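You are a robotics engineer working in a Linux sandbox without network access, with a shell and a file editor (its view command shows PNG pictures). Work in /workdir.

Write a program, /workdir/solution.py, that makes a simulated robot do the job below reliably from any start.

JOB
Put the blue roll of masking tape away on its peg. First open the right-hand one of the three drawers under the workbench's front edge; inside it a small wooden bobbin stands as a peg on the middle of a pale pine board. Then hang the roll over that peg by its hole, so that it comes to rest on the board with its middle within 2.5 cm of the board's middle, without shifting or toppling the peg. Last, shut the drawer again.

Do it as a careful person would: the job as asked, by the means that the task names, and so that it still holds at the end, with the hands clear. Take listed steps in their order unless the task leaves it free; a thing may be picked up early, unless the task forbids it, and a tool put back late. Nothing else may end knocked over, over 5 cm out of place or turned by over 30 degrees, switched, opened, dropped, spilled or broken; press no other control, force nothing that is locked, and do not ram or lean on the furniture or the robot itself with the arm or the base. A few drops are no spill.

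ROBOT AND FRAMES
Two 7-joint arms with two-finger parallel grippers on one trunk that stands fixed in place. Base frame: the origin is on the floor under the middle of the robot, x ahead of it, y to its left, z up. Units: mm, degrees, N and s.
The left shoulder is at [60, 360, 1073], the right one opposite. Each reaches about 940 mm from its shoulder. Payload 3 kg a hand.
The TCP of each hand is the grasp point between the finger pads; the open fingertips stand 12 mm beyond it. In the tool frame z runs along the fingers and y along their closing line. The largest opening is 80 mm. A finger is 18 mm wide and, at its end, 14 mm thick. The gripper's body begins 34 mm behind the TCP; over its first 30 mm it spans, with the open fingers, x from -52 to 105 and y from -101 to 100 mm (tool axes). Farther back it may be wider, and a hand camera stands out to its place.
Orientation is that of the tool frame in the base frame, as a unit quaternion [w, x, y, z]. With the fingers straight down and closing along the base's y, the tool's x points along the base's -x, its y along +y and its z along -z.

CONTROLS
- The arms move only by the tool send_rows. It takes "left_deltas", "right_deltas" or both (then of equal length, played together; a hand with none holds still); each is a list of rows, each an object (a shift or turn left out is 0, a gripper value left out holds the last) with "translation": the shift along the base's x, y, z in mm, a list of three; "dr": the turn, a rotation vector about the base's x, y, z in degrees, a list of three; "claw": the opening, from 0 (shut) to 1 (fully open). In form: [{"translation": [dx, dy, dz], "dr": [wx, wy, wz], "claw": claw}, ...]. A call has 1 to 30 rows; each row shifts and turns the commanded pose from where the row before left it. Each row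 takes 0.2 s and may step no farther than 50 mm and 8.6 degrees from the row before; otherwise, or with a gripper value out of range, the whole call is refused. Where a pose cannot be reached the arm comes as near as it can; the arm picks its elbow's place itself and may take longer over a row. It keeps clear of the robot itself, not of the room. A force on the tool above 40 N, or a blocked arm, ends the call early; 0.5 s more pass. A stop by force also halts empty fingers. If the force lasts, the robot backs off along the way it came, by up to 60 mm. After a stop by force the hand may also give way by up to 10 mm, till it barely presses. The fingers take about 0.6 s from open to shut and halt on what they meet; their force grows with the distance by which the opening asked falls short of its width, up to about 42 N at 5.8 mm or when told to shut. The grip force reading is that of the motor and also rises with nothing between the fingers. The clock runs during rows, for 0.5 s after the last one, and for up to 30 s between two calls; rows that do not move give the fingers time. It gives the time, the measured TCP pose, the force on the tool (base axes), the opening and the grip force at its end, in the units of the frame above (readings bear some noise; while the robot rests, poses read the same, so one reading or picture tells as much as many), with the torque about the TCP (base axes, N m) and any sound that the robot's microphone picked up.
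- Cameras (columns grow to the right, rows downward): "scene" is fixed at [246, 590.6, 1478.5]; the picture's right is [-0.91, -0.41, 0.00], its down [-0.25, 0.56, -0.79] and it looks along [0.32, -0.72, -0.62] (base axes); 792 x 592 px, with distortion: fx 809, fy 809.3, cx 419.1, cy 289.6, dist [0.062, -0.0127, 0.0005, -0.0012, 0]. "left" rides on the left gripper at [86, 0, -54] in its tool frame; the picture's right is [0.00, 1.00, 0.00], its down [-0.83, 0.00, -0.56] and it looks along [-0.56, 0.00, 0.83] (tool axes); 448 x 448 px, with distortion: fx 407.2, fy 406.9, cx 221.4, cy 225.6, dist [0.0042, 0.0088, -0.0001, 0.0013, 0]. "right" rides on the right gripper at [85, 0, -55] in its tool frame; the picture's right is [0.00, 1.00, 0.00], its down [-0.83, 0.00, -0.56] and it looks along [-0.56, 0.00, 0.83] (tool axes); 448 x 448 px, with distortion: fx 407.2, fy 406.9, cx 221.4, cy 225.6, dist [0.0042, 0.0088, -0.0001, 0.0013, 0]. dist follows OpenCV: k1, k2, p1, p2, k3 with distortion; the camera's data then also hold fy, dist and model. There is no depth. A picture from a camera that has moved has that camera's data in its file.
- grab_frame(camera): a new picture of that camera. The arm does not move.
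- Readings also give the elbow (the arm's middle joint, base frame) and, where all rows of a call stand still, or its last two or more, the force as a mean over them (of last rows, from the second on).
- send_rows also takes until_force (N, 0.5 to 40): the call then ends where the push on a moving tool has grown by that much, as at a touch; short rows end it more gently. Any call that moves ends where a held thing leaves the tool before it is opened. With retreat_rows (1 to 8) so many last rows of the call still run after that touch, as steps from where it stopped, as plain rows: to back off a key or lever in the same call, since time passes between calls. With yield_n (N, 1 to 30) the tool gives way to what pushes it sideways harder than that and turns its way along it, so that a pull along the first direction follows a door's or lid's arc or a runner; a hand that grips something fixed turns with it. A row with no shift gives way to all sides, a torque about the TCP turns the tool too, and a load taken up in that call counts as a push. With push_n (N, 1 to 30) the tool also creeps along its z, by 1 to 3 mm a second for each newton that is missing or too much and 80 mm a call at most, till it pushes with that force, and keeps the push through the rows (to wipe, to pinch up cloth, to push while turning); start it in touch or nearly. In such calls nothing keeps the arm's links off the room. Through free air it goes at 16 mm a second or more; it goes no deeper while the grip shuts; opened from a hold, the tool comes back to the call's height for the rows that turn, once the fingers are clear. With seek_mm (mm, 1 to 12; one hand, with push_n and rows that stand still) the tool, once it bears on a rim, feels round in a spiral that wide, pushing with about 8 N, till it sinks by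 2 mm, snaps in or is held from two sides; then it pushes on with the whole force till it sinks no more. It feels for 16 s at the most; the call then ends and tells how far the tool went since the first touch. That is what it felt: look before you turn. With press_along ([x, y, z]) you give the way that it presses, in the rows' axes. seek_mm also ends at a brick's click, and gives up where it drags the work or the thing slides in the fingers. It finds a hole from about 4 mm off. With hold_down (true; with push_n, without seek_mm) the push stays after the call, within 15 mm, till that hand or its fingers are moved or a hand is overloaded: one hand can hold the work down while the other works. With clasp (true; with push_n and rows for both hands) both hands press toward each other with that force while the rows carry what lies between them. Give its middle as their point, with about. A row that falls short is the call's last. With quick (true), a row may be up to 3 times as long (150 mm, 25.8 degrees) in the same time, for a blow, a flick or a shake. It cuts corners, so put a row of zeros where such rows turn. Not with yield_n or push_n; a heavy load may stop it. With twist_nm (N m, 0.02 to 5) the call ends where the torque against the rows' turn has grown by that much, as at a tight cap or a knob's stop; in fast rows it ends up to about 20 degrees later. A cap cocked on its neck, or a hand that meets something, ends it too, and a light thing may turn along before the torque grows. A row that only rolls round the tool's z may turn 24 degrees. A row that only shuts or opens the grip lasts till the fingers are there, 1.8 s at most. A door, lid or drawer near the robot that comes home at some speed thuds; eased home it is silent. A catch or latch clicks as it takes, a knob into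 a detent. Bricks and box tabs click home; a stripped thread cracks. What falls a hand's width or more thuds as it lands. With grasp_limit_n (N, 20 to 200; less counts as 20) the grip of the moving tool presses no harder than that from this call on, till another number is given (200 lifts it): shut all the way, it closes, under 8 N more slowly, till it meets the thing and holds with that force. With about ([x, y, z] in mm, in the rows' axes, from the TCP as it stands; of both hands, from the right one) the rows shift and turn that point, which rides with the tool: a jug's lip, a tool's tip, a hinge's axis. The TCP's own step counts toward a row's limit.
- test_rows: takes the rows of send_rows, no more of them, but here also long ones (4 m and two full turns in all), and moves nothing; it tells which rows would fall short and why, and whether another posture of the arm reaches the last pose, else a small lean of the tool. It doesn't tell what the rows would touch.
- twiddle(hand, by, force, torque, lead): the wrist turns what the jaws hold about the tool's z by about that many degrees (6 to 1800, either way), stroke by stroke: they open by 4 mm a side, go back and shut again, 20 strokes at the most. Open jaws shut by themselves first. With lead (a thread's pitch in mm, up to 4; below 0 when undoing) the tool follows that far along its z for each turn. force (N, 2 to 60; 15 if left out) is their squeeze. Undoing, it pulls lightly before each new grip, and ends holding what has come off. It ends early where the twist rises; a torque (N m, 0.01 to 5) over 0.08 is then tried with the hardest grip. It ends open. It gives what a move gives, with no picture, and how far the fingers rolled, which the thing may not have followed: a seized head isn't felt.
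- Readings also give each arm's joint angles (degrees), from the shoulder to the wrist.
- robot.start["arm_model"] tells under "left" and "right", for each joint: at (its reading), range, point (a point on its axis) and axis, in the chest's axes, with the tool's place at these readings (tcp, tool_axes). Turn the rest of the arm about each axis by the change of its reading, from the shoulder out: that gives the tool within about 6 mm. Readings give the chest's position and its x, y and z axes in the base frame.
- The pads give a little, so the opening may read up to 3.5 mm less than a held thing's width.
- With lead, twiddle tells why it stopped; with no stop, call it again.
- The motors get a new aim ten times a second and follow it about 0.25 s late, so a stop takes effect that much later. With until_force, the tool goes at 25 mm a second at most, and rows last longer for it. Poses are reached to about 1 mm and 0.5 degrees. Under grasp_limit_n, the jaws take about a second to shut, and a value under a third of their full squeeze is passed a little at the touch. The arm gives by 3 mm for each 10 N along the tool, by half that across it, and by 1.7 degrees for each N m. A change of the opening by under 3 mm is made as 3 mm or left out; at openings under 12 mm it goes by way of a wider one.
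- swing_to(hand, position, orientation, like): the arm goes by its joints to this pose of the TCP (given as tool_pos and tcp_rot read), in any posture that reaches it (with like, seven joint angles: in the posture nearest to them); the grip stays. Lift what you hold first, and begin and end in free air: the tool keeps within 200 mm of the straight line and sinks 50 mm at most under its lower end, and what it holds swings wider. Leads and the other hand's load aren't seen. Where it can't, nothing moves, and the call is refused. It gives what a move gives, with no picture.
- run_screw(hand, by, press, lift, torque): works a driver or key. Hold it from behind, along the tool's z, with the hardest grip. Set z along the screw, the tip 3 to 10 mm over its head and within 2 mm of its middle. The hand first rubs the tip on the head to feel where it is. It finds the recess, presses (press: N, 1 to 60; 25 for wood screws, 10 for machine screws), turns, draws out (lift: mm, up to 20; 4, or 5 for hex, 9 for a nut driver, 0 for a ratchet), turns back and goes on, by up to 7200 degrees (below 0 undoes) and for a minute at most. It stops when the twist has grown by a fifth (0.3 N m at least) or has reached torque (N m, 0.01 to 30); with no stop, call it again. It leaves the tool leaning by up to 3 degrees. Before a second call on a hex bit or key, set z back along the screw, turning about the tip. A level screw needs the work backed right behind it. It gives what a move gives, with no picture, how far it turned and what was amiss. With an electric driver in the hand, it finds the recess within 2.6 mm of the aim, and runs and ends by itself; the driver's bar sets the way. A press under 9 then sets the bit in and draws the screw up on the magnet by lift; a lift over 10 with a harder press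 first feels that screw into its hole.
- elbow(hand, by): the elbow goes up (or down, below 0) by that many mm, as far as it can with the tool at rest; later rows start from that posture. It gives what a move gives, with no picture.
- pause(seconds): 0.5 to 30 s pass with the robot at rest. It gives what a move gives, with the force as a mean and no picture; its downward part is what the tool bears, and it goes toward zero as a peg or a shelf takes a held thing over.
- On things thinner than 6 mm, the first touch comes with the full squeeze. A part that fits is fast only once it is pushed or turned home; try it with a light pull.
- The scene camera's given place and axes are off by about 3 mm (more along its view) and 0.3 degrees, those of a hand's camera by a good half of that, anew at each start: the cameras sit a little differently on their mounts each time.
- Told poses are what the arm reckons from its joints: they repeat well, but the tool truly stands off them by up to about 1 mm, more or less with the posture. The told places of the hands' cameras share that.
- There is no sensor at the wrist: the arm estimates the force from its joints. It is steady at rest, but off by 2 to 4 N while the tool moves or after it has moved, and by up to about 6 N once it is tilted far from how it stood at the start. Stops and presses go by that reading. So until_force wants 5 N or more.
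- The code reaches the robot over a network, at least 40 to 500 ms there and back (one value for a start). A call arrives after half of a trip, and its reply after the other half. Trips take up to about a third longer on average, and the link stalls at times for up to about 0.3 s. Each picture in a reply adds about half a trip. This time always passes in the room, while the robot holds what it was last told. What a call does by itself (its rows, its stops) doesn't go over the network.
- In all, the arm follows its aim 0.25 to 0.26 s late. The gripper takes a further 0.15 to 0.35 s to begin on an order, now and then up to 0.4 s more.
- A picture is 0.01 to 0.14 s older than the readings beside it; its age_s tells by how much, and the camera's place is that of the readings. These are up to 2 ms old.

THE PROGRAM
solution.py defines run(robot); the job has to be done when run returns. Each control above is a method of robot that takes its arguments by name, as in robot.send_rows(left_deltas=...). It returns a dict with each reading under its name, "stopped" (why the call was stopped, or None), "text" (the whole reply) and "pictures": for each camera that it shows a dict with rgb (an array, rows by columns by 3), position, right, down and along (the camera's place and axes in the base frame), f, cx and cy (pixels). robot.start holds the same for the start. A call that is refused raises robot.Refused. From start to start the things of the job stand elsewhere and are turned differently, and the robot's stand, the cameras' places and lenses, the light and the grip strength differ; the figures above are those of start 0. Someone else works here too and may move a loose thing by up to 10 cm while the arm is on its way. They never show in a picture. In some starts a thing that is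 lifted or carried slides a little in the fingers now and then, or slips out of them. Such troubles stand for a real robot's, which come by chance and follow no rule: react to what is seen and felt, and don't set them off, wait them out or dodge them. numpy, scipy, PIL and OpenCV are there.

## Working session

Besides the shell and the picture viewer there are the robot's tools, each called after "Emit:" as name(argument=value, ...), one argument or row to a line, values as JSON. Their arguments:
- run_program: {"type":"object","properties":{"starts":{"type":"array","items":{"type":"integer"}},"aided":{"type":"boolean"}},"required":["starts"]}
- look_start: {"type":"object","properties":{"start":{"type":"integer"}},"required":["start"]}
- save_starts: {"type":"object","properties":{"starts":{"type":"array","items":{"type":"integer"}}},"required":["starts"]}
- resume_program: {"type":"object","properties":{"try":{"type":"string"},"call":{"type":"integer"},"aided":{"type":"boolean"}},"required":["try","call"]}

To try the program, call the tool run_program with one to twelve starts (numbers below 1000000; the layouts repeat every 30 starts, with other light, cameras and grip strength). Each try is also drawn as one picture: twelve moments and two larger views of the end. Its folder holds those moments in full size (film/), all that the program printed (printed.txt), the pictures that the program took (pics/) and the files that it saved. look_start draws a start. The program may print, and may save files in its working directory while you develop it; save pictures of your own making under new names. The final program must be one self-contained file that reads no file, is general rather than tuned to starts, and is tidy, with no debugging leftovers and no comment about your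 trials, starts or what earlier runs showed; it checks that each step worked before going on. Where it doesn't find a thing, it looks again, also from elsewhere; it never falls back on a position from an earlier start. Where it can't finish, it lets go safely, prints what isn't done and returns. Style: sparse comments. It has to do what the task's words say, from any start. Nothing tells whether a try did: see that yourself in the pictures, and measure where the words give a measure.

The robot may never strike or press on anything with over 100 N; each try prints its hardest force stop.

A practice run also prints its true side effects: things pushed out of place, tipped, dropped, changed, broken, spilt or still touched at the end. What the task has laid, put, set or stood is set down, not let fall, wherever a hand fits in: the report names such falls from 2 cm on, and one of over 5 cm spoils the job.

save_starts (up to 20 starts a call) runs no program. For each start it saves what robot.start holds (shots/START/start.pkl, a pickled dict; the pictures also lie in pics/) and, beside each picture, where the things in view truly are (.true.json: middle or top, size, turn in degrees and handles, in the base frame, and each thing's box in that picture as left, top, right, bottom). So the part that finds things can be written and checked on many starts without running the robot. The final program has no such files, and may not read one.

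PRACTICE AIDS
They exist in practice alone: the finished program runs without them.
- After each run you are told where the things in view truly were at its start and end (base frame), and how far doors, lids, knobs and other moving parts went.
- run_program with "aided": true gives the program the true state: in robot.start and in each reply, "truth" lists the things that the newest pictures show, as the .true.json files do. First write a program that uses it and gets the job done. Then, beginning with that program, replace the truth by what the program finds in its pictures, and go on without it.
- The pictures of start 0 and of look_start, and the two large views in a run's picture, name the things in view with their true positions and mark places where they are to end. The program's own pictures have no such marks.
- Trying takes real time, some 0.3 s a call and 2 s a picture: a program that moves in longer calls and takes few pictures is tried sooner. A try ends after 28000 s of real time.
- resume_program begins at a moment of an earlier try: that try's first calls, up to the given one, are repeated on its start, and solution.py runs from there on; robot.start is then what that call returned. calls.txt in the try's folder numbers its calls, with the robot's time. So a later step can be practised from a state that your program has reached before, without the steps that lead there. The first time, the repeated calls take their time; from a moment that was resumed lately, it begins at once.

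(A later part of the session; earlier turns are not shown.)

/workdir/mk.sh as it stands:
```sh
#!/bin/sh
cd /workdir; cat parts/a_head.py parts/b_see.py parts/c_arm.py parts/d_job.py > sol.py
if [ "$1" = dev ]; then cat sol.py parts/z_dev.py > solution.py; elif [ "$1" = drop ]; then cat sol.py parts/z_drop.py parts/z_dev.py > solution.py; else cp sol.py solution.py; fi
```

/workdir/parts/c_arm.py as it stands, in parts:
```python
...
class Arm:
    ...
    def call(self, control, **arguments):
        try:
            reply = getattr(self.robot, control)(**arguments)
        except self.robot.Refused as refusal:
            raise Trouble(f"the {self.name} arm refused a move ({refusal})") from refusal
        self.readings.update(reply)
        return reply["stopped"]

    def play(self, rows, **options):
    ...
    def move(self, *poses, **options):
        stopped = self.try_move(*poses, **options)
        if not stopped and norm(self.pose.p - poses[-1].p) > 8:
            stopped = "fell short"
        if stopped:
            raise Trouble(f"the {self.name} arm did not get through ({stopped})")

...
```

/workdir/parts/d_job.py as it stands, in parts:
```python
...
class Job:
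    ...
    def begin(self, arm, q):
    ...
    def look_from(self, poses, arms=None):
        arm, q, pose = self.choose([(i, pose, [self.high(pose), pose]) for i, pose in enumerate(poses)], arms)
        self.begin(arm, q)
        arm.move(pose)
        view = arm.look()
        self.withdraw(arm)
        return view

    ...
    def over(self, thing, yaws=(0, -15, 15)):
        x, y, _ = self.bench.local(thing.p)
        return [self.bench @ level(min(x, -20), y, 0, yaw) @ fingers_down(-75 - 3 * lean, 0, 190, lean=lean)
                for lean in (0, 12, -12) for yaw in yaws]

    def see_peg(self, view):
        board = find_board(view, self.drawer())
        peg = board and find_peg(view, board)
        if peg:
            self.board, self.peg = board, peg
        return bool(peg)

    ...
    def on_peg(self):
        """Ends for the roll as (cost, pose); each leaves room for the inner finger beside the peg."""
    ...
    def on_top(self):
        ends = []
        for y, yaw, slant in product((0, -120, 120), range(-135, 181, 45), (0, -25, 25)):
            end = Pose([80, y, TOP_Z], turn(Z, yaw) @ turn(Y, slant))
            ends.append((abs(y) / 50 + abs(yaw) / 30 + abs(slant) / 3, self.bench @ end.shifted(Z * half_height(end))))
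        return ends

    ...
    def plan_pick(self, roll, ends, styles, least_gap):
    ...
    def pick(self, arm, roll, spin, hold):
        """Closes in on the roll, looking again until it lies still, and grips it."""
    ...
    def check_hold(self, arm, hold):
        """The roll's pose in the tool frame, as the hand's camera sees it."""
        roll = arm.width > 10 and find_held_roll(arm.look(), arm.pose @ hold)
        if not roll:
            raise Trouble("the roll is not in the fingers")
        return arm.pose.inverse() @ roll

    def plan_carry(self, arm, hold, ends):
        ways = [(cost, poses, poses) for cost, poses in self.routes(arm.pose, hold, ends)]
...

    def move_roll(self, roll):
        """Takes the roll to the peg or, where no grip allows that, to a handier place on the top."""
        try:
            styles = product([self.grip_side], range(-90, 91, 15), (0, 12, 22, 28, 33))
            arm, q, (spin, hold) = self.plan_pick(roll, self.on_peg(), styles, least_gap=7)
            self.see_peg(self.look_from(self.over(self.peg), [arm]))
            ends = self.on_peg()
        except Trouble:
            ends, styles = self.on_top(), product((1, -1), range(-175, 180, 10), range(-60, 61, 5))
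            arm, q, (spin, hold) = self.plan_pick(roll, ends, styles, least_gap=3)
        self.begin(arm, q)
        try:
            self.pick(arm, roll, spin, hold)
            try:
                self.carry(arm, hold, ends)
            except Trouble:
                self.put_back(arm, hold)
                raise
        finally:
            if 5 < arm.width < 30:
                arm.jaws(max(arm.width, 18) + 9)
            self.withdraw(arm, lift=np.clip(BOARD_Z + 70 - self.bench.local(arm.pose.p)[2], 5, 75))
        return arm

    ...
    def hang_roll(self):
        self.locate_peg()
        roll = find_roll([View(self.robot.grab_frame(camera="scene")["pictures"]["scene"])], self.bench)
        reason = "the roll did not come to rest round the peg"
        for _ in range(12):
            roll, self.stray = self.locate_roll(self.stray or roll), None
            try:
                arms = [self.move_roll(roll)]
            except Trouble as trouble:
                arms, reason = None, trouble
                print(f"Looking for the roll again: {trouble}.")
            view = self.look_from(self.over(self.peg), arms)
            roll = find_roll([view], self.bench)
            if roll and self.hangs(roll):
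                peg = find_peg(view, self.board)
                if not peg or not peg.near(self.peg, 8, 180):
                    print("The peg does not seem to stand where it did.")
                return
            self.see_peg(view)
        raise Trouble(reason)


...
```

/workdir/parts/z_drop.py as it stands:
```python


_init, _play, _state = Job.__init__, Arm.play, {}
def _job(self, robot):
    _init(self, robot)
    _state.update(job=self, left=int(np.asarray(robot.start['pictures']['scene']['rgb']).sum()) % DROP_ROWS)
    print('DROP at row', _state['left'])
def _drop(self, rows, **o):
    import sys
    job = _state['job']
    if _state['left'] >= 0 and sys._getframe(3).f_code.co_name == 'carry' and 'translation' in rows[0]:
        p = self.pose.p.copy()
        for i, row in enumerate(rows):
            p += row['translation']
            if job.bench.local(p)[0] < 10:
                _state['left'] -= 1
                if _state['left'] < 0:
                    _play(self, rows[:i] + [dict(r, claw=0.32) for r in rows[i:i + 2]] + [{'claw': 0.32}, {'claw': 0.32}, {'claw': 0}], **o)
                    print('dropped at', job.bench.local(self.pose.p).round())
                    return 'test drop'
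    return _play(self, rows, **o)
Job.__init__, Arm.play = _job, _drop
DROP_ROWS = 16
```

```bash
cd /workdir && cat runs/0{08,09,10,11}*/printed.txt | sed 's/[0-9]\+/N/g' | sort | uniq -c | sort -rn | cut -c1-420 | head -30; grep -B6 -A3 "fell short" runs/011_start7/printed.txt; grep -n "slide_by_wall" runs/011_start7/moves.txt | cut -c1-200
```

```text
     55 Looking for the roll again: no arm reaches there.
     26 The roll hangs on its peg and the drawer is shut.
     24 DROP at row N
     14 dropped at [-N.  N. N.]
     12 Stopped: collected. Not done: hang the roll on the peg, shut the drawer.
     11 Looking for the roll again: the left arm did not get through (test drop).
     10 the left arm did not get through (test drop)
      8 Looking for the roll again: the roll is no longer where it was.
      6 Looking for the roll again: the left arm did not get through (stopped in row N (left hand): the held thing left the tool; the commanded pose is now the measured one).
      5 Stopped: no arm reaches there. Not done: hang the roll on the peg, shut the drawer.
      4 Looking for the roll again: the roll is not in the fingers.
      3 dropped at [-N. N. N.]
      3 Looking for the roll again: the right arm did not get through (stopped in row N (right hand): the held thing left the tool; the commanded pose is now the measured one).
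      2 the roll is no longer where it was
      2 the right arm did not get through (test drop)
      2 dropped at [-N. -N. N.]
      2 dropped at [-N.  N.  N.]
      2 dropped at [-N.   N.   N.]
      2 Looking at the drawer again: the drawer slipped from the fingers.
      1 dropped at [-N.   N.  N.]
      1 Stopped: the roll did not come to rest round the peg. Not done: hang the roll on the peg, shut the drawer.
      1 Looking for the roll again: the right arm did not get through (test drop).
      1 Looking at the drawer again: the right arm did not get through (fell short).
DROP at row 3
Looking at the drawer again: the right arm did not get through (fell short).
the roll is no longer where it was
dropped at [-69.  29. 175.]
the right arm did not get through (test drop)
27:55.9 right begin<slide_by_wall [ 501.9  122.5 1049.9] F [ 0.1 -0.9  1.2] w 40.0 q [48. 20.  0. 95. -0. 65.  4.] 
28:57.2 right jaws<slide_by_wall [ 501.8  122.6 1049.9] F [ 0.  -0.9  1.1] w 59.9 q [48. 20.  0. 95. -0. 65.  4.] 
29:59.3 right slide_by_wall<slide_to [502.8 123.9 816.6] F [-1.2 -1.2  0.6] w 59.9 q [ 46.  38.   1. 102.  -1.  39.   4.] 
30:61.8 right slide_by_wall<slide_to [502.2 123.5 775.9] F [ 1.5 -0.7  2.1] w 59.9 q [ 46.  43.   1. 101.  -1.  36.   4.] 
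31:64.0 right jaws<slide_by_wall [503.8 121.6 776.2] F [ 4.  -1.7  2.3] w 21.9 q [ 46.  43.   1. 101.  -1.  36.   4.] 
32:65.8 right drag<slide_by_wall [468.7 158.  776.3] F [ 14.  -12.9   2.1] w 21.9 q [ 50.  44.   2. 100.  -2.  36.   9.] 
33:68.0 right drag<slide_by_wall [424.3 204.1 776.1] F [ 11.  -13.7   3.2] w 21.9 q [57. 46.  0. 97. -1. 38. 14.] 
34:69.8 right drag<slide_by_wall [383.5 246.5 776.1] F [ 11.  -11.7   3.2] w 21.9 q [61. 48.  1. 92. -1. 40. 18.] 
36:73.9 right ease<slide_by_wall [378.4 251.9 776.1] F [11.3 -8.4  1.3] w 21.9 q [62. 48.  1. 92. -1. 40. 19.] 
37:75.6 right jaws<slide_by_wall [378.4 251.8 776.1] F [0.9 0.  1.8] w 59.9 q [62. 48.  1. 92. -1. 40. 19.] 
38:77.9 right slide_by_wall<slide_to [ 371.5  255.8 1052.2] F [ 0.9 -0.1  1.2] w 59.9 q [61. 26.  3. 85. -2. 69. 19.] 
```

```bash
cd /workdir && grep -l "drawer slipped" runs/0*/printed.txt; python - <<'E'
s=open('parts/d_job.py').read()
def rep(a,b):
    global s
    assert s.count(a)==1,(a,s.count(a))
    s=s.replace(a,b)
a=s.index("    def move_roll("); b=s.index("        self.begin(arm, q)\n        try:\n            self.pick(")
s=s[:a]+'''    def plan_move(self, roll):
        """A grip that takes the roll to the peg or, where there is none, to a handier place on the top."""
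        try:
            styles = product([self.grip_side], range(-90, 91, 15), (0, 12, 22, 28, 33))
            arm, q, (spin, hold) = self.plan_pick(roll, self.on_peg(), styles, least_gap=7)
            self.see_peg(self.look_from(self.over(self.peg), [arm]))
            return arm, q, spin, hold, self.on_peg()
        except Trouble:
            styles = product((1, -1), range(-175, 180, 10), range(-60, 61, 5))
            arm, q, (spin, hold) = self.plan_pick(roll, self.on_top(), styles, least_gap=3)
            return arm, q, spin, hold, self.on_top()

    def move_roll(self, roll, arm, q, spin, hold, ends):
'''+s[b:]
rep('''5, 75))
        return arm
''','''5, 75))
''')
rep('''            try:
                arms = [self.move_roll(roll)]
            except Trouble as trouble:
                arms, reason = None, trouble
                print(f"Looking for the roll again: {trouble}.")
            view = self.look_from(self.over(self.peg), arms)
''','''            plan = self.plan_move(roll)
            try:
                self.move_roll(roll, *plan)
            except Trouble as trouble:
                reason = trouble
                print(f"Looking for the roll again: {trouble}.")
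            view = self.look_from(self.over(self.peg))
''')
open('parts/d_job.py','w').write(s)
s=open('parts/c_arm.py').read()
rep("poses[-1].p) > 8:","poses[-1].p) > 15:")
rep('''        return reply["stopped"]
''','''        return reply["stopped"] and reply["stopped"].split(";")[0]
''')
open('parts/c_arm.py','w').write(s)
E
sed -i 's/^DROP_ROWS = .*/DROP_ROWS = 5/' parts/z_drop.py; ./mk.sh drop; python -c "import solution"
```

```text
runs/009_start27/printed.txt
```

Emit:
run_program(
  starts=[0,2,3,5,6,7,8,11,17,20,21,28],
  aided=true,
)

```text
start 0: the program ran to its end; ended at 132 s after 77 calls; force stops 0; side effects: masking tape tipped; masking tape was dropped, not set down; masking tape was let fall 19 cm into its place; picture: runs/012_start0/film.png
truly, at the start (base frame, mm): right bench drawer middle [752.0, -130.0, 711.0], slid to 0.0 (shut 0.0, open 359.0); masking tape middle [723.0, -2.0, 871.0], turned -172.0 degrees; walnut peg middle [843.0, 191.0, 909.0], slid to 0.0 (shut 0.0, open 22.0); brass screw middle [895.0, 71.0, 914.0], turned to 0.0 degrees (shut 0.0, open 2160.0); screw thread middle [895.0, 71.0, 906.0], slid to 0.0 (shut 0.0, open 12.0); oak frame rail middle [840.0, 246.0, 879.0], turned -87.0 degrees; second brass screw middle [899.0, 7.0, 914.0], turned to 0.0 degrees (shut 0.0, open 2160.0); brass hinge leaf middle [901.0, 39.0, 903.0], turned -87.0 degrees; second screw thread middle [899.0, 7.0, 906.0], slid to 0.0 (shut 0.0, open 12.0); hinge board middle [897.0, 39.0, 879.0], turned -87.0 degrees; oak stile middle [893.0, 194.0, 879.0], turned -87.0 degrees
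truly, at the end (base frame, mm): right bench drawer middle [401.0, -151.0, 711.0], slid to 351.0 (shut 0.0, open 359.0); masking tape middle [551.0, -112.0, 687.0], turned 10.0 degrees; pine shelf blank middle [468.0, -257.0, 687.0], turned 3.0 degrees; beech bobbin middle [467.0, -257.0, 718.0], turned -87.0 degrees; cork block middle [449.0, -107.0, 692.0], turned -90.0 degrees; cork block middle [383.0, -112.0, 692.0], turned -88.0 degrees; cork block middle [444.0, 13.0, 692.0], turned -88.0 degrees; cork block middle [376.0, 9.0, 692.0], turned -89.0 degrees
truly, parts that move: right bench drawer slides from 0 (shut) to 359 (open) mm: 0 at the start, 0 to 351 on the way, 351 at the end; walnut peg slides from 0 (shut) to 22 (open) mm: 0 at the start, 0 to 0 on the way, 0 at the end; brass screw turns from 0 (shut) to 2160 (open) degrees: 0 at the start, 0 to 0 on the way, 0 at the end; screw thread slides from 0 (shut) to 12 (open) mm: 0 at the start, 0 to 0 on the way, 0 at the end; second brass screw turns from 0 (shut) to 2160 (open) degrees: 0 at the start, 0 to 0 on the way, 0 at the end; second screw thread slides from 0 (shut) to 12 (open) mm: 0 at the start, 0 to 0 on the way, 0 at the end
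DROP at row 3
dropped at [-58.  57. 177.]
Looking for the roll again: the left arm did not get through (test drop).
Stopped: no arm reaches there. Not done: hang the roll on the peg, shut the drawer.

start 2: the program ran to its end; ended at 343 s after 190 calls; force stops 0; side effects: masking tape tipped; picture: runs/012_start2/film.png
truly, at the start (base frame, mm): right bench drawer middle [878.0, 108.0, 707.0], slid to 0.0 (shut 0.0, open 359.0); masking tape middle [806.0, 72.0, 867.0], turned 141.0 degrees; walnut peg middle [982.0, 425.0, 905.0], slid to 0.0 (shut 0.0, open 22.0)
truly, at the end (base frame, mm): right bench drawer middle [878.0, 108.0, 707.0], slid to 0.0 (shut 0.0, open 359.0); masking tape middle [910.0, 7.0, 708.0], turned -39.0 degrees; pine shelf blank middle [910.0, -2.0, 683.0], turned 1.0 degrees; beech bobbin middle [910.0, -2.0, 714.0], turned -89.0 degrees
truly, parts that move: right bench drawer slides from 0 (shut) to 359 (open) mm: 0 at the start, 0 to 358.6 on the way, 0 at the end; walnut peg slides from 0 (shut) to 22 (open) mm: 0 at the start, 0 to 0 on the way, 0 at the end; second screw thread slides from 0 (shut) to 12 (open) mm: 0 at the start, 0 to 0 on the way, 0 at the end; screw thread slides from 0 (shut) to 12 (open) mm: 0 at the start, 0 to 0 on the way, 0 at the end
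DROP at row 2
Looking for the roll again: the roll is no longer where it was.
dropped at [-37.  20. 174.]
Looking for the roll again: the right arm did not get through (test drop).
Looking for the roll again: no arm reaches there.
The roll hangs on its peg and the drawer is shut.

start 3: the program ran to its end; ended at 225 s after 131 calls; force stops 0; side effects: none; picture: runs/012_start3/film.png
truly, at the start (base frame, mm): right bench drawer middle [781.0, -170.0, 706.0], slid to 0.0 (shut 0.0, open 359.0); masking tape middle [723.0, 74.0, 866.0], turned 11.0 degrees
truly, at the end (base frame, mm): right bench drawer middle [781.0, -170.0, 706.0], slid to 0.0 (shut 0.0, open 359.0); masking tape middle [846.0, -276.0, 707.0], turned 22.0 degrees; pine shelf blank middle [844.0, -284.0, 682.0], turned -4.0 degrees; beech bobbin middle [844.0, -284.0, 712.0], turned -94.0 degrees
truly, parts that move: right bench drawer slides from 0 (shut) to 359 (open) mm: 0 at the start, 0 to 356.9 on the way, 0 at the end; second screw thread slides from 0 (shut) to 12 (open) mm: 0 at the start, 0 to 0 on the way, 0 at the end; second brass screw turns from 0 (shut) to 2160 (open) degrees: 0 at the start, 0 to 0 on the way, 0 at the end; walnut peg slides from 0 (shut) to 22 (open) mm: 0 at the start, 0 to 0 on the way, 0 at the end; brass screw turns from 0 (shut) to 2160 (open) degrees: 0 at the start, 0 to 0 on the way, 0 at the end; screw thread slides from 0 (shut) to 12 (open) mm: 0 at the start, 0 to 0 on the way, 0 at the end; middle bench drawer slides from 0 (shut) to 359 (open) mm: 0 at the start, 0 to 0 on the way, 0 at the end
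DROP at row 3
dropped at [  0. 146. 178.]
Looking for the roll again: the left arm did not get through (test drop).
The roll hangs on its peg and the drawer is shut.

start 5: the program ran to its end; ended at 263 s after 150 calls; force stops 0; side effects: none; picture: runs/012_start5/film.png
truly, at the start (base frame, mm): right bench drawer middle [838.0, -45.0, 721.0], slid to 0.0 (shut 0.0, open 359.0); masking tape middle [658.0, -205.0, 881.0], turned 158.0 degrees
truly, at the end (base frame, mm): right bench drawer middle [838.0, -45.0, 721.0], slid to 0.0 (shut 0.0, open 359.0); masking tape middle [815.0, -145.0, 722.0], turned 115.0 degrees; pine shelf blank middle [813.0, -153.0, 697.0], turned -6.0 degrees; beech bobbin middle [813.0, -153.0, 728.0], turned -96.0 degrees
truly, parts that move: right bench drawer slides from 0 (shut) to 359 (open) mm: 0 at the start, 0 to 356.2 on the way, 0 at the end; second screw thread slides from 0 (shut) to 12 (open) mm: 0 at the start, 0 to 0 on the way, 0 at the end
DROP at row 0
dropped at [-11. -86. 177.]
Looking for the roll again: the left arm did not get through (test drop).
Looking for the roll again: the roll is no longer where it was.
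The roll hangs on its peg and the drawer is shut.

start 6: the program ran to its end; ended at 265 s after 136 calls; force stops 0; side effects: none; picture: runs/012_start6/film.png
truly, at the start (base frame, mm): right bench drawer middle [776.0, 108.0, 722.0], slid to 0.0 (shut 0.0, open 359.0); masking tape middle [686.0, 342.0, 882.0], turned -26.0 degrees
truly, at the end (base frame, mm): right bench drawer middle [776.0, 108.0, 722.0], slid to -0.0 (shut 0.0, open 359.0); masking tape middle [893.0, 18.0, 723.0], turned 32.0 degrees; pine shelf blank middle [899.0, 10.0, 698.0], turned 6.0 degrees; beech bobbin middle [899.0, 10.0, 729.0], turned -84.0 degrees
truly, parts that move: right bench drawer slides from 0 (shut) to 359 (open) mm: 0 at the start, 0 to 358.8 on the way, -0 at the end; second screw thread slides from 0 (shut) to 12 (open) mm: 0 at the start, 0 to 0 on the way, 0 at the end; second brass screw turns from 0 (shut) to 2160 (open) degrees: 0 at the start, 0 to 0 on the way, 0 at the end; walnut peg slides from 0 (shut) to 22 (open) mm: 0 at the start, 0 to 0 on the way, 0 at the end; brass screw turns from 0 (shut) to 2160 (open) degrees: 0 at the start, 0 to 0 on the way, 0 at the end; second wire nail slides from 0 (shut) to 22 (open) mm: 0 at the start, 0 to 0 on the way, 0 at the end; middle bench drawer slides from 0 (shut) to 359 (open) mm: 0 at the start, 0 to 0 on the way, 0 at the end; screw thread slides from 0 (shut) to 12 (open) mm: 0 at the start, 0 to 0 on the way, 0 at the end
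DROP at row 0
dropped at [-10. 141. 179.]
Looking for the roll again: the left arm did not get through (test drop).
The roll hangs on its peg and the drawer is shut.

start 7: the program ran to its end; ended at 448 s after 231 calls; force stops 0; side effects: masking tape tipped; picture: runs/012_start7/film.png
truly, at the start (base frame, mm): right bench drawer middle [737.0, -134.0, 713.0], slid to 0.0 (shut 0.0, open 359.0); masking tape middle [626.0, -257.0, 873.0], turned -150.0 degrees; pencilled beech rail middle [663.0, -461.0, 873.0], turned -48.0 degrees; cherry panel middle [801.0, -315.0, 870.0], turned -133.0 degrees
truly, at the end (base frame, mm): right bench drawer middle [737.0, -134.0, 713.0], slid to 0.0 (shut 0.0, open 359.0); masking tape middle [671.0, -242.0, 714.0], turned -99.0 degrees; pine shelf blank middle [679.0, -232.0, 689.0], turned -46.0 degrees
truly, parts that move: right bench drawer slides from 0 (shut) to 359 (open) mm: 0 at the start, 0 to 358 on the way, 0 at the end; second screw thread slides from 0 (shut) to 12 (open) mm: 0 at the start, 0 to 0 on the way, 0 at the end; second brass screw turns from 0 (shut) to 2160 (open) degrees: 0 at the start, 0 to 0 on the way, 0 at the end; brass screw turns from 0 (shut) to 2160 (open) degrees: 0 at the start, 0 to 0 on the way, 0 at the end; screw thread slides from 0 (shut) to 12 (open) mm: 0 at the start, 0 to 0 on the way, 0 at the end; walnut peg slides from 0 (shut) to 22 (open) mm: 0 at the start, 0 to 0 on the way, 0 at the end
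DROP at row 3
dropped at [-60.  13. 174.]
Looking for the roll again: the right arm did not get through (test drop).
Looking for the roll again: the roll does not lie still.
Looking for the roll again: the roll could not be set down.
The roll hangs on its peg and the drawer is shut.

start 8: the program ran to its end; ended at 256 s after 132 calls; force stops 0; side effects: masking tape tipped; picture: runs/012_start8/film.png
truly, at the start (base frame, mm): right bench drawer middle [815.0, 102.0, 714.0], slid to 0.0 (shut 0.0, open 359.0); masking tape middle [833.0, -17.0, 874.0], turned 1.0 degrees; walnut peg middle [895.0, 426.0, 912.0], slid to 0.0 (shut 0.0, open 22.0); screw thread middle [951.0, 308.0, 909.0], slid to 0.0 (shut 0.0, open 12.0); second screw thread middle [958.0, 245.0, 909.0], slid to 0.0 (shut 0.0, open 12.0); brass hinge leaf middle [958.0, 277.0, 905.0], turned -85.0 degrees; hinge board middle [955.0, 276.0, 881.0], turned -85.0 degrees
truly, at the end (base frame, mm): right bench drawer middle [815.0, 102.0, 714.0], slid to 0.0 (shut 0.0, open 359.0); masking tape middle [902.0, 9.0, 715.0], turned -120.0 degrees; pine shelf blank middle [901.0, 0.0, 690.0], turned 5.0 degrees; beech bobbin middle [901.0, 0.0, 720.0], turned -85.0 degrees
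truly, parts that move: right bench drawer slides from 0 (shut) to 359 (open) mm: 0 at the start, 0 to 357 on the way, 0 at the end; walnut peg slides from 0 (shut) to 22 (open) mm: 0 at the start, 0 to 0 on the way, 0 at the end; screw thread slides from 0 (shut) to 12 (open) mm: 0 at the start, 0 to 0 on the way, 0 at the end; second screw thread slides from 0 (shut) to 12 (open) mm: 0 at the start, 0 to 0 on the way, 0 at the end; second brass screw turns from 0 (shut) to 2160 (open) degrees: 0 at the start, 0 to 0 on the way, 0 at the end
DROP at row 3
dropped at [-55.  47. 175.]
Looking for the roll again: the right arm did not get through (test drop).
The roll hangs on its peg and the drawer is shut.

start 11: the program ran to its end; ended at 292 s after 133 calls; force stops 0; side effects: masking tape tipped; picture: runs/012_start11/film.png
truly, at the start (base frame, mm): right bench drawer middle [871.0, 22.0, 716.0], slid to 0.0 (shut 0.0, open 359.0); masking tape middle [755.0, 74.0, 876.0], turned 63.0 degrees
truly, at the end (base frame, mm): right bench drawer middle [871.0, 22.0, 716.0], slid to 0.0 (shut 0.0, open 359.0); masking tape middle [976.0, -79.0, 717.0], turned 155.0 degrees; pine shelf blank middle [982.0, -88.0, 692.0], turned 0.0 degrees; beech bobbin middle [982.0, -88.0, 722.0], turned -90.0 degrees
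truly, parts that move: right bench drawer slides from 0 (shut) to 359 (open) mm: 0 at the start, 0 to 356.9 on the way, 0 at the end; second brass screw turns from 0 (shut) to 2160 (open) degrees: 0 at the start, 0 to 0 on the way, 0 at the end; brass screw turns from 0 (shut) to 2160 (open) degrees: 0 at the start, 0 to 0 on the way, 0 at the end; walnut peg slides from 0 (shut) to 22 (open) mm: 0 at the start, 0 to 0 on the way, 0 at the end; second screw thread slides from 0 (shut) to 12 (open) mm: 0 at the start, 0 to 0 on the way, 0 at the end; screw thread slides from 0 (shut) to 12 (open) mm: 0 at the start, 0 to 0 on the way, 0 at the end
DROP at row 4
dropped at [-78.  55. 176.]
Looking for the roll again: the left arm did not get through (test drop).
The roll hangs on its peg and the drawer is shut.

start 17: the program ran to its end; ended at 294 s after 171 calls; force stops 0; side effects: masking tape tipped; picture: runs/012_start17/film.png
truly, at the start (base frame, mm): right bench drawer middle [926.0, -12.0, 708.0], slid to 0.0 (shut 0.0, open 359.0); masking tape middle [897.0, 135.0, 868.0], turned -70.0 degrees
truly, at the end (base frame, mm): right bench drawer middle [926.0, -12.0, 708.0], slid to 0.0 (shut 0.0, open 359.0); masking tape middle [947.0, -114.0, 709.0], turned -84.0 degrees; pine shelf blank middle [947.0, -122.0, 684.0], turned 2.0 degrees; beech bobbin middle [947.0, -122.0, 715.0], turned -88.0 degrees
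truly, parts that move: right bench drawer slides from 0 (shut) to 359 (open) mm: 0 at the start, 0 to 358.6 on the way, 0 at the end; second screw thread slides from 0 (shut) to 12 (open) mm: 0 at the start, 0 to 0 on the way, 0 at the end; second brass screw turns from 0 (shut) to 2160 (open) degrees: 0 at the start, 0 to 0 on the way, 0 at the end; walnut peg slides from 0 (shut) to 22 (open) mm: 0 at the start, 0 to 0 on the way, 0 at the end; middle bench drawer slides from 0 (shut) to 359 (open) mm: 0 at the start, 0 to 0 on the way, 0 at the end; brass screw turns from 0 (shut) to 2160 (open) degrees: 0 at the start, 0 to 0 on the way, 0 at the end; screw thread slides from 0 (shut) to 12 (open) mm: 0 at the start, 0 to 0 on the way, 0 at the end
DROP at row 0
Looking for the roll again: no arm reaches there.
dropped at [-22.  51. 177.]
Looking for the roll again: the left arm did not get through (test drop).
The roll hangs on its peg and the drawer is shut.

start 20: the program ran to its end; ended at 714 s after 356 calls; force stops 0; side effects: masking tape tipped; masking tape was dropped, not set down; masking tape was let fall 12 cm into its place; picture: runs/012_start20/film.png
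truly, at the start (base frame, mm): right bench drawer middle [840.0, 0.0, 703.0], slid to 0.0 (shut 0.0, open 359.0); masking tape middle [694.0, 236.0, 863.0], turned 21.0 degrees; walnut peg middle [937.0, 319.0, 901.0], slid to 0.0 (shut 0.0, open 22.0)
truly, at the end (base frame, mm): right bench drawer middle [481.0, -15.0, 703.0], slid to 358.7 (shut 0.0, open 359.0); masking tape middle [582.0, 82.0, 754.0], turned 28.0 degrees; pine shelf blank middle [564.0, -121.0, 679.0], turned 2.0 degrees; beech bobbin middle [564.0, -121.0, 709.0], turned -88.0 degrees; cork block middle [482.0, 25.0, 684.0], turned -89.0 degrees; cork block middle [550.0, 29.0, 684.0], turned -91.0 degrees; cork block middle [477.0, 146.0, 684.0], turned -90.0 degrees
truly, parts that move: right bench drawer slides from 0 (shut) to 359 (open) mm: 0 at the start, 0 to 358.7 on the way, 358.7 at the end; walnut peg slides from 0 (shut) to 22 (open) mm: 0 at the start, 0 to 0 on the way, 0 at the end; second screw thread slides from 0 (shut) to 12 (open) mm: 0 at the start, 0 to 0 on the way, 0 at the end; second wire nail slides from 0 (shut) to 22 (open) mm: 0 at the start, 0 to 0 on the way, 0 at the end; middle bench drawer slides from 0 (shut) to 359 (open) mm: 0 at the start, 0 to 0 on the way, 0 at the end; screw thread slides from 0 (shut) to 12 (open) mm: 0 at the start, 0 to 0 on the way, 0 at the end
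DROP at row 3
dropped at [-36. 113. 176.]
Looking for the roll again: the left arm did not get through (test drop).
Looking for the roll again: the roll is no longer where it was.
Looking for the roll again: the roll is no longer where it was.
Looking for the roll again: the fingers met something on the way to the roll.
Looking for the roll again: the roll is no longer where it was.
Looking for the roll again: the roll is no longer where it was.
Looking for the roll again: the roll is no longer where it was.
Looking for the roll again: the roll is no longer where it was.
Looking for the roll again: the roll is no longer where it was.
Looking for the roll again: the roll is no longer where it was.
Looking for the roll again: the roll is no longer where it was.
Looking for the roll again: the roll is no longer where it was.
Stopped: the roll is no longer where it was. Not done: hang the roll on the peg, shut the drawer.

start 21: the program ran to its end; ended at 309 s after 168 calls; force stops 0; side effects: masking tape tipped; picture: runs/012_start21/film.png
truly, at the start (base frame, mm): right bench drawer middle [817.0, -32.0, 703.0], slid to 0.0 (shut 0.0, open 359.0); masking tape middle [685.0, 22.0, 863.0], turned 37.0 degrees; walnut peg middle [956.0, 271.0, 902.0], slid to 0.0 (shut 0.0, open 22.0)
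truly, at the end (base frame, mm): right bench drawer middle [817.0, -32.0, 703.0], slid to 0.0 (shut 0.0, open 359.0); masking tape middle [933.0, -145.0, 704.0], turned -151.0 degrees; pine shelf blank middle [940.0, -154.0, 679.0], turned -5.0 degrees; beech bobbin middle [940.0, -154.0, 710.0], turned -95.0 degrees
truly, parts that move: right bench drawer slides from 0 (shut) to 359 (open) mm: 0 at the start, 0 to 358.8 on the way, 0 at the end; walnut peg slides from 0 (shut) to 22 (open) mm: 0 at the start, 0 to 0 on the way, 0 at the end; second screw thread slides from 0 (shut) to 12 (open) mm: 0 at the start, 0 to 0 on the way, 0 at the end; second brass screw turns from 0 (shut) to 2160 (open) degrees: 0 at the start, 0 to 0 on the way, 0 at the end; brass screw turns from 0 (shut) to 2160 (open) degrees: 0 at the start, 0 to 0 on the way, 0 at the end; screw thread slides from 0 (shut) to 12 (open) mm: 0 at the start, 0 to 0 on the way, 0 at the end
DROP at row 2
dropped at [-43.  63. 180.]
Looking for the roll again: the left arm did not get through (test drop).
The roll hangs on its peg and the drawer is shut.

start 28: the program ran to its end; ended at 316 s after 164 calls; force stops 0; side effects: none; picture: runs/012_start28/film.png
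truly, at the start (base frame, mm): right bench drawer middle [862.0, 45.0, 710.0], slid to 0.0 (shut 0.0, open 359.0); masking tape middle [780.0, 67.0, 870.0], turned -169.0 degrees
truly, at the end (base frame, mm): right bench drawer middle [862.0, 45.0, 710.0], slid to 0.0 (shut 0.0, open 359.0); masking tape middle [865.0, -58.0, 711.0], turned 175.0 degrees; pine shelf blank middle [863.0, -65.0, 686.0], turned 0.0 degrees
truly, parts that move: right bench drawer slides from 0 (shut) to 359 (open) mm: 0 at the start, 0 to 357 on the way, 0 at the end; second screw thread slides from 0 (shut) to 12 (open) mm: 0 at the start, 0 to 0 on the way, 0 at the end; second brass screw turns from 0 (shut) to 2160 (open) degrees: 0 at the start, 0 to 0 on the way, 0 at the end; brass screw turns from 0 (shut) to 2160 (open) degrees: 0 at the start, 0 to 0 on the way, 0 at the end; walnut peg slides from 0 (shut) to 22 (open) mm: 0 at the start, 0 to 0 on the way, 0 at the end; screw thread slides from 0 (shut) to 12 (open) mm: 0 at the start, 0 to 0 on the way, 0 at the end
DROP at row 4
dropped at [ 49.  65. 176.]
Looking for the roll again: the left arm did not get through (test drop).
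Looking for the roll again: no arm reaches there.
The roll hangs on its peg and the drawer is shut.
```

```bash
cd /workdir && for s in 17 2 28; do echo == $s; grep -B14 -A8 "plan_carry FAILED" runs/012_start$s/moves.txt | cut -c1-230; done
```

```text
== 17
   find_roll [898.6 134.4 867.8] yaw 2.1 tilt 0.0 (0.1 s)
111.0 left pick<move_roll [881.6 180.6 913. ] F [-1.2  1.8 -1.4] w 42.5 q [  2.  57.  18.  62. -29.  43.  29.] 
   picture 9 pick left tape [897.0, 135.0, 868.0] 0 drawer 358.6 peg [588.0, -135.0, 715.0]
   find_roll [900.9 133.6 867.8] yaw 2.1 tilt 0.0 (0.1 s)
113.7 left pick<move_roll [899.7 180.2 876.3] F [-1.5  0.  -0.2] w 42.5 q [  4.  66.  18.  50. -28.  45.  27.] 
115.3 left jaws<pick [899.7 180.4 876.2] F [-1.1  0.1 -0.4] w 18.1 q [  4.  66.  18.  50. -28.  45.  27.] 
   picture 10 check_hold left tape [903.0, 134.0, 868.0] 0 drawer 358.6 peg [588.0, -135.0, 715.0]
   find_held_roll [903.2 135.1 870.4] yaw 2.4 tilt 0.6 (0.1 s)
   check_hold [  0.7 -45.3   6.1] yaw -0.1 tilt 158.6 (0.1 s)
   plan_carry [584.1 -79.7 715.6] yaw 2.1 tilt 158.6 (0.0 s)
116.5 left carry<move_roll [899.5 180.5 893.7] F [-0.6  0.6 -0.3] w 15.5 q [  4.  65.  18.  51. -28.  46.  27.] 
   picture 11 check_hold left tape [901.0, 135.0, 868.0] 0 drawer 358.6 peg [588.0, -135.0, 715.0]
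   find_held_roll [890.9 141.3 892.5] yaw 0.6 tilt 156.6 (0.4 s)
   check_hold [ 10.  -38.8  -2.5] yaw -0.0 tilt 5.1 (0.5 s)
   plan_carry FAILED (0.0 s)
   picture 12 check_hold left tape [901.0, 135.0, 868.0] 0 drawer 358.6 peg [588.0, -135.0, 715.0]
   find_held_roll [900.2 134.9 870. ] yaw 2.4 tilt 0.2 (0.1 s)
   check_hold [ 10.  -45.5  21.7] yaw 0.0 tilt 158.2 (0.1 s)
   plan_carry [791.5  29.5 891.6] yaw 2.1 tilt 158.2 (0.0 s)
118.4 left carry<put_back [899.6 180.3 911.4] F [-0.9  0.4 -3. ] w 15.2 q [  4.  63.  18.  51. -27.  48.  26.] 
   picture 13 check_hold left tape [901.0, 134.0, 886.0] 0 drawer 358.6 peg [588.0, -135.0, 715.0]
   find_held_roll [900.2 134.6 888.3] yaw 2.3 tilt 0.4 (0.1 s)
   check_hold [  9.8 -45.6  21.1] yaw -0.0 tilt 158.0 (0.1 s)
== 2
   find_peg [548.7  -7.2 696.7] yaw 1.1 tilt 0.0 (0.1 s)
180.8 left begin<move_roll [ 570.   217.5 1045.1] F [0.5 0.9 1. ] w 41.9 q [ 28.   0.  -7. 122. -20.  63.  75.] 
181.7 left jaws<pick [ 569.9  217.  1044.9] F [-0.2  0.7  1.1] w 41.9 q [ 28.   0.  -7. 122. -20.  63.  75.] 
184.4 left pick<move_roll [569.5 215.3 814.2] F [-0.3  1.5 -0.5] w 41.9 q [ 27.  25.  -8. 128. -27.  34.  86.] 
   picture 21 pick left tape [606.0, 212.0, 703.0] 158 drawer 358.3 peg [552.0, -9.0, 714.0]
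   find_roll [603.5 213.5 702.8] yaw 2.4 tilt 21.7 (4.6 s)
190.7 left pick<move_roll [573.6 235.1 758. ] F [1.4 0.7 0.6] w 41.9 q [ 26.  33. -10. 126. -28.  28.  86.] 
   picture 22 pick left tape [606.0, 212.0, 703.0] 158 drawer 358.3 peg [552.0, -9.0, 714.0]
   find_roll [603.3 213.6 703.6] yaw 2.3 tilt 21.4 (5.0 s)
198.2 left pick<move_roll [574.1 247.7 722.2] F [-1.1  2.5  0.8] w 41.9 q [ 26.  38. -11. 124. -29.  23.  88.] 
199.9 left jaws<pick [574.1 247.6 722.2] F [-0.3  3.1  0.5] w 19.3 q [ 26.  38. -11. 124. -29.  24.  88.] 
   picture 23 check_hold left tape [603.0, 216.0, 704.0] 157 drawer 358.3 peg [552.0, -9.0, 714.0]
   find_held_roll [598.5 213.8 706.4] yaw 44.3 tilt 23.1 (0.1 s)
   check_hold [  8.1 -43.4   5.6] yaw 0.5 tilt 145.4 (0.1 s)
   plan_carry FAILED (0.0 s)
   picture 24 check_hold left tape [603.0, 216.0, 704.0] 157 drawer 358.3 peg [552.0, -9.0, 714.0]
   find_held_roll [598.5 213.9 706.3] yaw 44.3 tilt 23.2 (0.1 s)
   check_hold [  8.  -43.4   5.7] yaw 0.6 tilt 145.4 (0.1 s)
   plan_carry [714.8 138.9 895.7] yaw 46.9 tilt 170.4 (0.1 s)
202.5 left carry<put_back [555.5 246.6 794.5] F [ 0.4  2.5 -1.9] w 19.3 q [ 27.  25. -11. 132. -29.  29.  86.] 
   picture 25 check_hold left tape [585.0, 215.0, 776.0] 157 drawer 358.3 peg [552.0, -9.0, 714.0]
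   find_held_roll [580.5 213.7 777.9] yaw 44.1 tilt 23.5 (0.1 s)
   check_hold [  7.3 -43.4   6.7] yaw 0.8 tilt 145.3 (0.1 s)
== 28
156.6 left pick<move_roll [724.7 114.9 876. ] F [-0.8 -3.1 -0.8] w 41.9 q [  5.  39.  19.  96. -29.  40.  55.] 
158.4 left jaws<pick [724.8 115.  876.1] F [-1.2 -2.3 -0.7] w 18.8 q [  5.  39.  19.  96. -29.  40.  55.] 
   picture 17 check_hold left tape [738.0, 70.0, 870.0] 0 drawer 357.0 peg [506.0, -63.0, 716.0]
   find_held_roll [735.2  69.3 869.1] yaw 14.8 tilt 3.5 (0.1 s)
   check_hold [  3.1 -46.8   6.7] yaw 0.4 tilt 164.8 (0.1 s)
   plan_carry [506.7  -7.1 718. ] yaw -0.5 tilt 164.8 (0.1 s)
160.3 left carry<move_roll [725.1 114.8 899.1] F [-0.5 -0.5 -1.6] w 18.8 q [  4.  37.  19.  96. -28.  42.  54.] 
   picture 18 check_hold left tape [738.0, 70.0, 893.0] 0 drawer 357.0 peg [506.0, -63.0, 716.0]
   find_held_roll [735.4  68.9 892.3] yaw 14.8 tilt 3.5 (0.1 s)
   check_hold [  3.3 -47.    6.3] yaw 0.4 tilt 164.9 (0.1 s)
164.3 left carry<move_roll [508.1 104.8 895.2] F [ 0.5 -2.1 -1.3] w 18.8 q [  2.   9.  26. 142. -31.  18.  55.] 
   picture 19 check_hold left tape [509.0, 58.0, 890.0] 3 drawer 357.0 peg [506.0, -63.0, 716.0]
   find_held_roll [502.3  54.5 879.1] yaw -1.2 tilt 14.9 (0.4 s)
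   check_hold [  9.5 -49.9  15.4] yaw 1.5 tilt 149.9 (0.4 s)
   plan_carry FAILED (0.0 s)
   picture 20 check_hold left tape [509.0, 58.0, 890.0] 3 drawer 357.0 peg [506.0, -63.0, 716.0]
   find_held_roll [506.5  58.6 892.3] yaw -0.7 tilt 3.7 (0.5 s)
   check_hold [  2.  -46.2   3.6] yaw -0.1 tilt 168.0 (0.5 s)
   plan_carry [730.2  90.7 873.5] yaw -0.5 tilt 168.0 (0.0 s)
169.8 left carry<put_back [730.6  90.9 894.1] F [-0.8 -2.  -1.2] w 18.8 q [  3.  40.  23.  94. -29.  41.  40.] 
   picture 21 check_hold left tape [731.0, 45.0, 888.0] 1 drawer 357.0 peg [506.0, -63.0, 716.0]
   find_held_roll [728.   44.7 890.4] yaw -0.4 tilt 0.5 (0.1 s)
   check_hold [  3.  -46.2   3. ] yaw -0.1 tilt 168.1 (0.1 s)
```

```bash
cd /workdir && grep -A400 "test drop\|w 25\|w 0\.\|w -0" runs/012_start7/moves.txt | grep -v "survey\|begin\|park\|withdraw<" | sed -n 1,95p | sed 's/ q \[.*\]//; s/drawer.*//' | cut -c1-170
```

```text
   plan_pick right [ 45.4   6.3 -28.6 117.1  -7.8  49.5  52.6] 15 [  1.5 -47.    6.8] yaw -0.0 tilt 168.0 (0.7 s)
103.3 right plan_move<hang_roll [369.1  69.1 913.4] F [ 3.8 -1.   0.3] w 59.9 
   picture 7 plan_move right tape [626.0, -257.0, 873.0] 0 
   find_board [425.8  29.8 704. ] yaw -46.1 tilt 0.0 (0.5 s)
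   find_peg [426.2  29.5 704. ] yaw -46.1 tilt 0.0 (0.1 s)
109.1 right jaws<pick [ 635.  -200.8 1050.2] F [ 0.9 -1.7  1.8] w 42.1 
110.4 right pick<move_roll [ 634.7 -199.9  977.9] F [ 2.  -1.   3.2] w 42.1 
   picture 8 pick right tape [626.0, -257.0, 873.0] 0 
   find_roll [ 622.3 -254.4  872.9] yaw -45.8 tilt 0.0 (0.1 s)
111.7 right pick<move_roll [ 627.8 -203.1  977.3] F [ 2.7 -1.2  2.1] w 42.1 
   picture 9 pick right tape [626.0, -257.0, 873.0] 0 
   find_roll [ 622.3 -254.4  872.9] yaw -45.8 tilt 0.0 (0.1 s)
113.4 right pick<move_roll [ 639.3 -210.8  919.2] F [-0.4  1.2  2.9] w 42.1 
   picture 10 pick right tape [626.0, -257.0, 873.0] 0 
   find_roll [ 623.4 -255.6  872.9] yaw -45.8 tilt 0.0 (0.1 s)
116.3 right pick<move_roll [ 647.6 -214.7  880. ] F [ 0.9 -0.2  0.4] w 42.1 
118.0 right jaws<pick [ 647.5 -214.6  880.1] F [0.5 0.1 0.6] w 18.9 
   picture 11 check_hold right tape [624.0, -255.0, 873.0] 0 
   find_held_roll [ 618.9 -251.2  874.8] yaw -30.9 tilt 1.5 (0.1 s)
   check_hold [  6.7 -46.1   4. ] yaw 0.1 tilt 166.5 (0.1 s)
   plan_carry [462.8  71.4 721.7] yaw -35.8 tilt 166.5 (0.0 s)
119.6 right carry<move_roll [ 647.6 -214.9  899.5] F [-0.4 -0.8 -1.9] w 18.9 
   picture 12 check_hold right tape [624.0, -256.0, 892.0] 0 
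   find_held_roll [ 618.2 -251.6  894.2] yaw -30.9 tilt 1.3 (0.1 s)
   check_hold [  7.3 -46.6   3.8] yaw -0.0 tilt 166.7 (0.1 s)
125.0 right carry<move_roll [561.   82.4 897.4] F [-0.5 -0.5  2. ] w 0.0  heard: thud
   check_hold FAILED (0.0 s)
131.3 right hang_roll [361.8  68.3 913.3] F [-0.3 -1.8  1.8] w 0.0 
   picture 13 hang_roll right tape [533.0, 158.0, 724.0] 180 
   find_roll [531.7 163.  724.9] yaw -45.8 tilt 0.0 (0.3 s)
   find_board [425.9  29.8 704.1] yaw -46.1 tilt 0.0 (0.4 s)
   find_peg [426.3  29.5 704.1] yaw -46.1 tilt 0.0 (0.1 s)
   find_roll [537.1 158.2 714.9] yaw -45.8 tilt 0.0 (3.1 s)
   plan_pick right [ 67.9  40.3 -23.8  66.7   3.4  73.4  79.5] 15 [  1.5 -47.    6.8] yaw -0.0 tilt 168.0 (0.5 s)
160.3 right plan_move<hang_roll [362.2  68.  913.3] F [-0.1 -1.3  3.3] w 0.0 
   picture 16 plan_move right tape [533.0, 158.0, 724.0] 180 
   find_board [425.8  29.6 704. ] yaw -46.1 tilt 0.0 (0.6 s)
   find_peg [426.2  29.4 704. ] yaw -46.1 tilt 0.0 (0.1 s)
167.2 right jaws<pick [ 542.9  209.1 1050.6] F [-2.4 -0.9  0.6] w 41.6 
170.0 right pick<move_roll [543.1 209.2 819.1] F [1.1 0.6 0.3] w 41.6 
   picture 17 pick right tape [533.0, 158.0, 724.0] 180 
   find_roll [532.6 164.5 724.9] yaw -45.8 tilt 0.0 (4.5 s)
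175.8 right pick<move_roll [538.9 214.8 829.9] F [0.8 0.6 0.3] w 41.6 
   picture 18 pick right tape [533.0, 158.0, 724.0] 180 
   find_roll [532.9 164.5 724.9] yaw -45.8 tilt 0.0 (4.4 s)
181.8 right pick<move_roll [549.4 209.7 771.1] F [ 0.2 -0.1 -0.5] w 41.6 
   picture 19 pick right tape [533.0, 158.0, 724.0] 180 
   find_roll [539.6 155.3 714.9] yaw -45.8 tilt 0.0 (5.2 s)
188.2 right pick<move_roll [557.3 200.  761.8] F [ 3.3 -0.6 -0.3] w 41.6 
   picture 20 pick right tape [533.0, 158.0, 724.0] 180 
   find_roll [531.8 166.3 724.9] yaw -45.8 tilt 0.0 (4.5 s)
194.0 right pick<move_roll [547.8 210.9 769.8] F [ 1.9 -1.9 -1.8] w 41.6 
   picture 21 pick right tape [533.0, 158.0, 724.0] 180 
   find_roll [539.6 155.3 714.9] yaw -45.8 tilt 0.0 (4.5 s)
199.7 right pick<move_roll [557.2 199.6 761. ] F [ 1.  -2.4 -0.8] w 41.6 
   picture 22 pick right tape [533.0, 158.0, 724.0] 180 
   find_roll [531.8 166.5 724.9] yaw -45.8 tilt 0.0 (4.5 s)
212.6 right hang_roll [362.2  68.6 913.2] F [ 1.  -1.3  2.2] w 41.6 
   picture 23 hang_roll right tape [533.0, 158.0, 724.0] 180 
   find_roll [531.7 163.  724.9] yaw -45.8 tilt 0.0 (0.2 s)
   find_board [425.9  29.5 704.1] yaw -46.1 tilt 0.0 (0.5 s)
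   find_peg [426.2  29.3 704.1] yaw -46.1 tilt 0.0 (0.1 s)
   find_roll [534.9 163.8 724.9] yaw -45.8 tilt 0.0 (3.1 s)
   plan_pick right [ 68.   41.1 -23.7  65.3   3.6  74.1  79.8] 15 [  1.5 -47.    6.8] yaw -0.0 tilt 168.0 (0.5 s)
241.5 right plan_move<hang_roll [361.8  67.5 913.3] F [ 0.5 -0.7  3. ] w 41.6 
   picture 26 plan_move right tape [533.0, 158.0, 724.0] 180 
   find_board [425.9  29.3 703.9] yaw -46.1 tilt 0.0 (0.5 s)
   find_peg [426.3  29.1 703.9] yaw -46.1 tilt 0.0 (0.1 s)
247.7 right jaws<pick [ 541.   214.5 1050.4] F [-0.1 -2.   1.5] w 41.6 
250.4 right pick<move_roll [540.9 214.3 829.1] F [ 2.8 -0.6  0.3] w 41.6 
   picture 27 pick right tape [533.0, 158.0, 724.0] 180 
   find_roll [533.  164.2 724.9] yaw -45.8 tilt 0.0 (4.2 s)
256.4 right pick<move_roll [549.8 209.1 771.4] F [0.2 0.1 2.3] w 41.6 
   picture 28 pick right tape [533.0, 158.0, 724.0] 180 
   find_roll [539.5 155.  714.9] yaw -45.8 tilt 0.0 (4.2 s)
261.8 right pick<move_roll [556.  200.  760.8] F [-0.1  1.6  1.9] w 41.6 
   picture 29 pick right tape [533.0, 158.0, 724.0] 180 
   find_roll [531.7 166.3 724.9] yaw -45.8 tilt 0.0 (4.4 s)
267.3 right pick<move_roll [550.1 210.  771.4] F [ 2.5 -0.3  0.2] w 41.6 
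   picture 30 pick right tape [533.0, 158.0, 724.0] 180 
   find_roll [539.7 154.9 714.9] yaw -45.8 tilt 0.0 (4.5 s)
273.1 right pick<move_roll [554.6 201.1 761.1] F [ 0.8 -0.5  1.5] w 41.6 
   picture 31 pick right tape [533.0, 158.0, 724.0] 180 
   find_roll [539.6 154.9 714.9] yaw -45.8 tilt 0.0 (4.4 s)
280.8 right pick<move_roll [564.  196.3 725.8] F [ 1.2 -1.4  2.1] w 41.6 stopped in row 9 (right hand): the force on the tool changed by as much as was asked stopped in r
282.5 right jaws<pick [564.2 195.2 725.7] F [ 0.3 -1.4  1.6] w 15.9 
   picture 32 check_hold right tape [542.0, 155.0, 724.0] 180 
   find_held_roll [535.3 158.5 724.1] yaw -30.6 tilt 3.6 (0.1 s)
   check_hold [  6.4 -46.3   0.4] yaw 0.3 tilt 164.3 (0.1 s)
   plan_carry [463.4  70.8 717.7] yaw -35.8 tilt 164.3 (0.0 s)
284.2 right carry<move_roll [563.4 195.  768.2] F [ 1.9 -0.8  0.2] w 15.9 
   picture 33 check_hold right tape [541.0, 155.0, 766.0] 180 
   find_held_roll [534.8 158.2 766.7] yaw -30.6 tilt 3.3 (0.1 s)
   check_hold [  6.2 -46.2   0.4] yaw 0.3 tilt 164.6 (0.1 s)
287.0 right carry<move_roll [463.3  71.1 765.1] F [-0.1  0.7  1.6] w 15.9 
```

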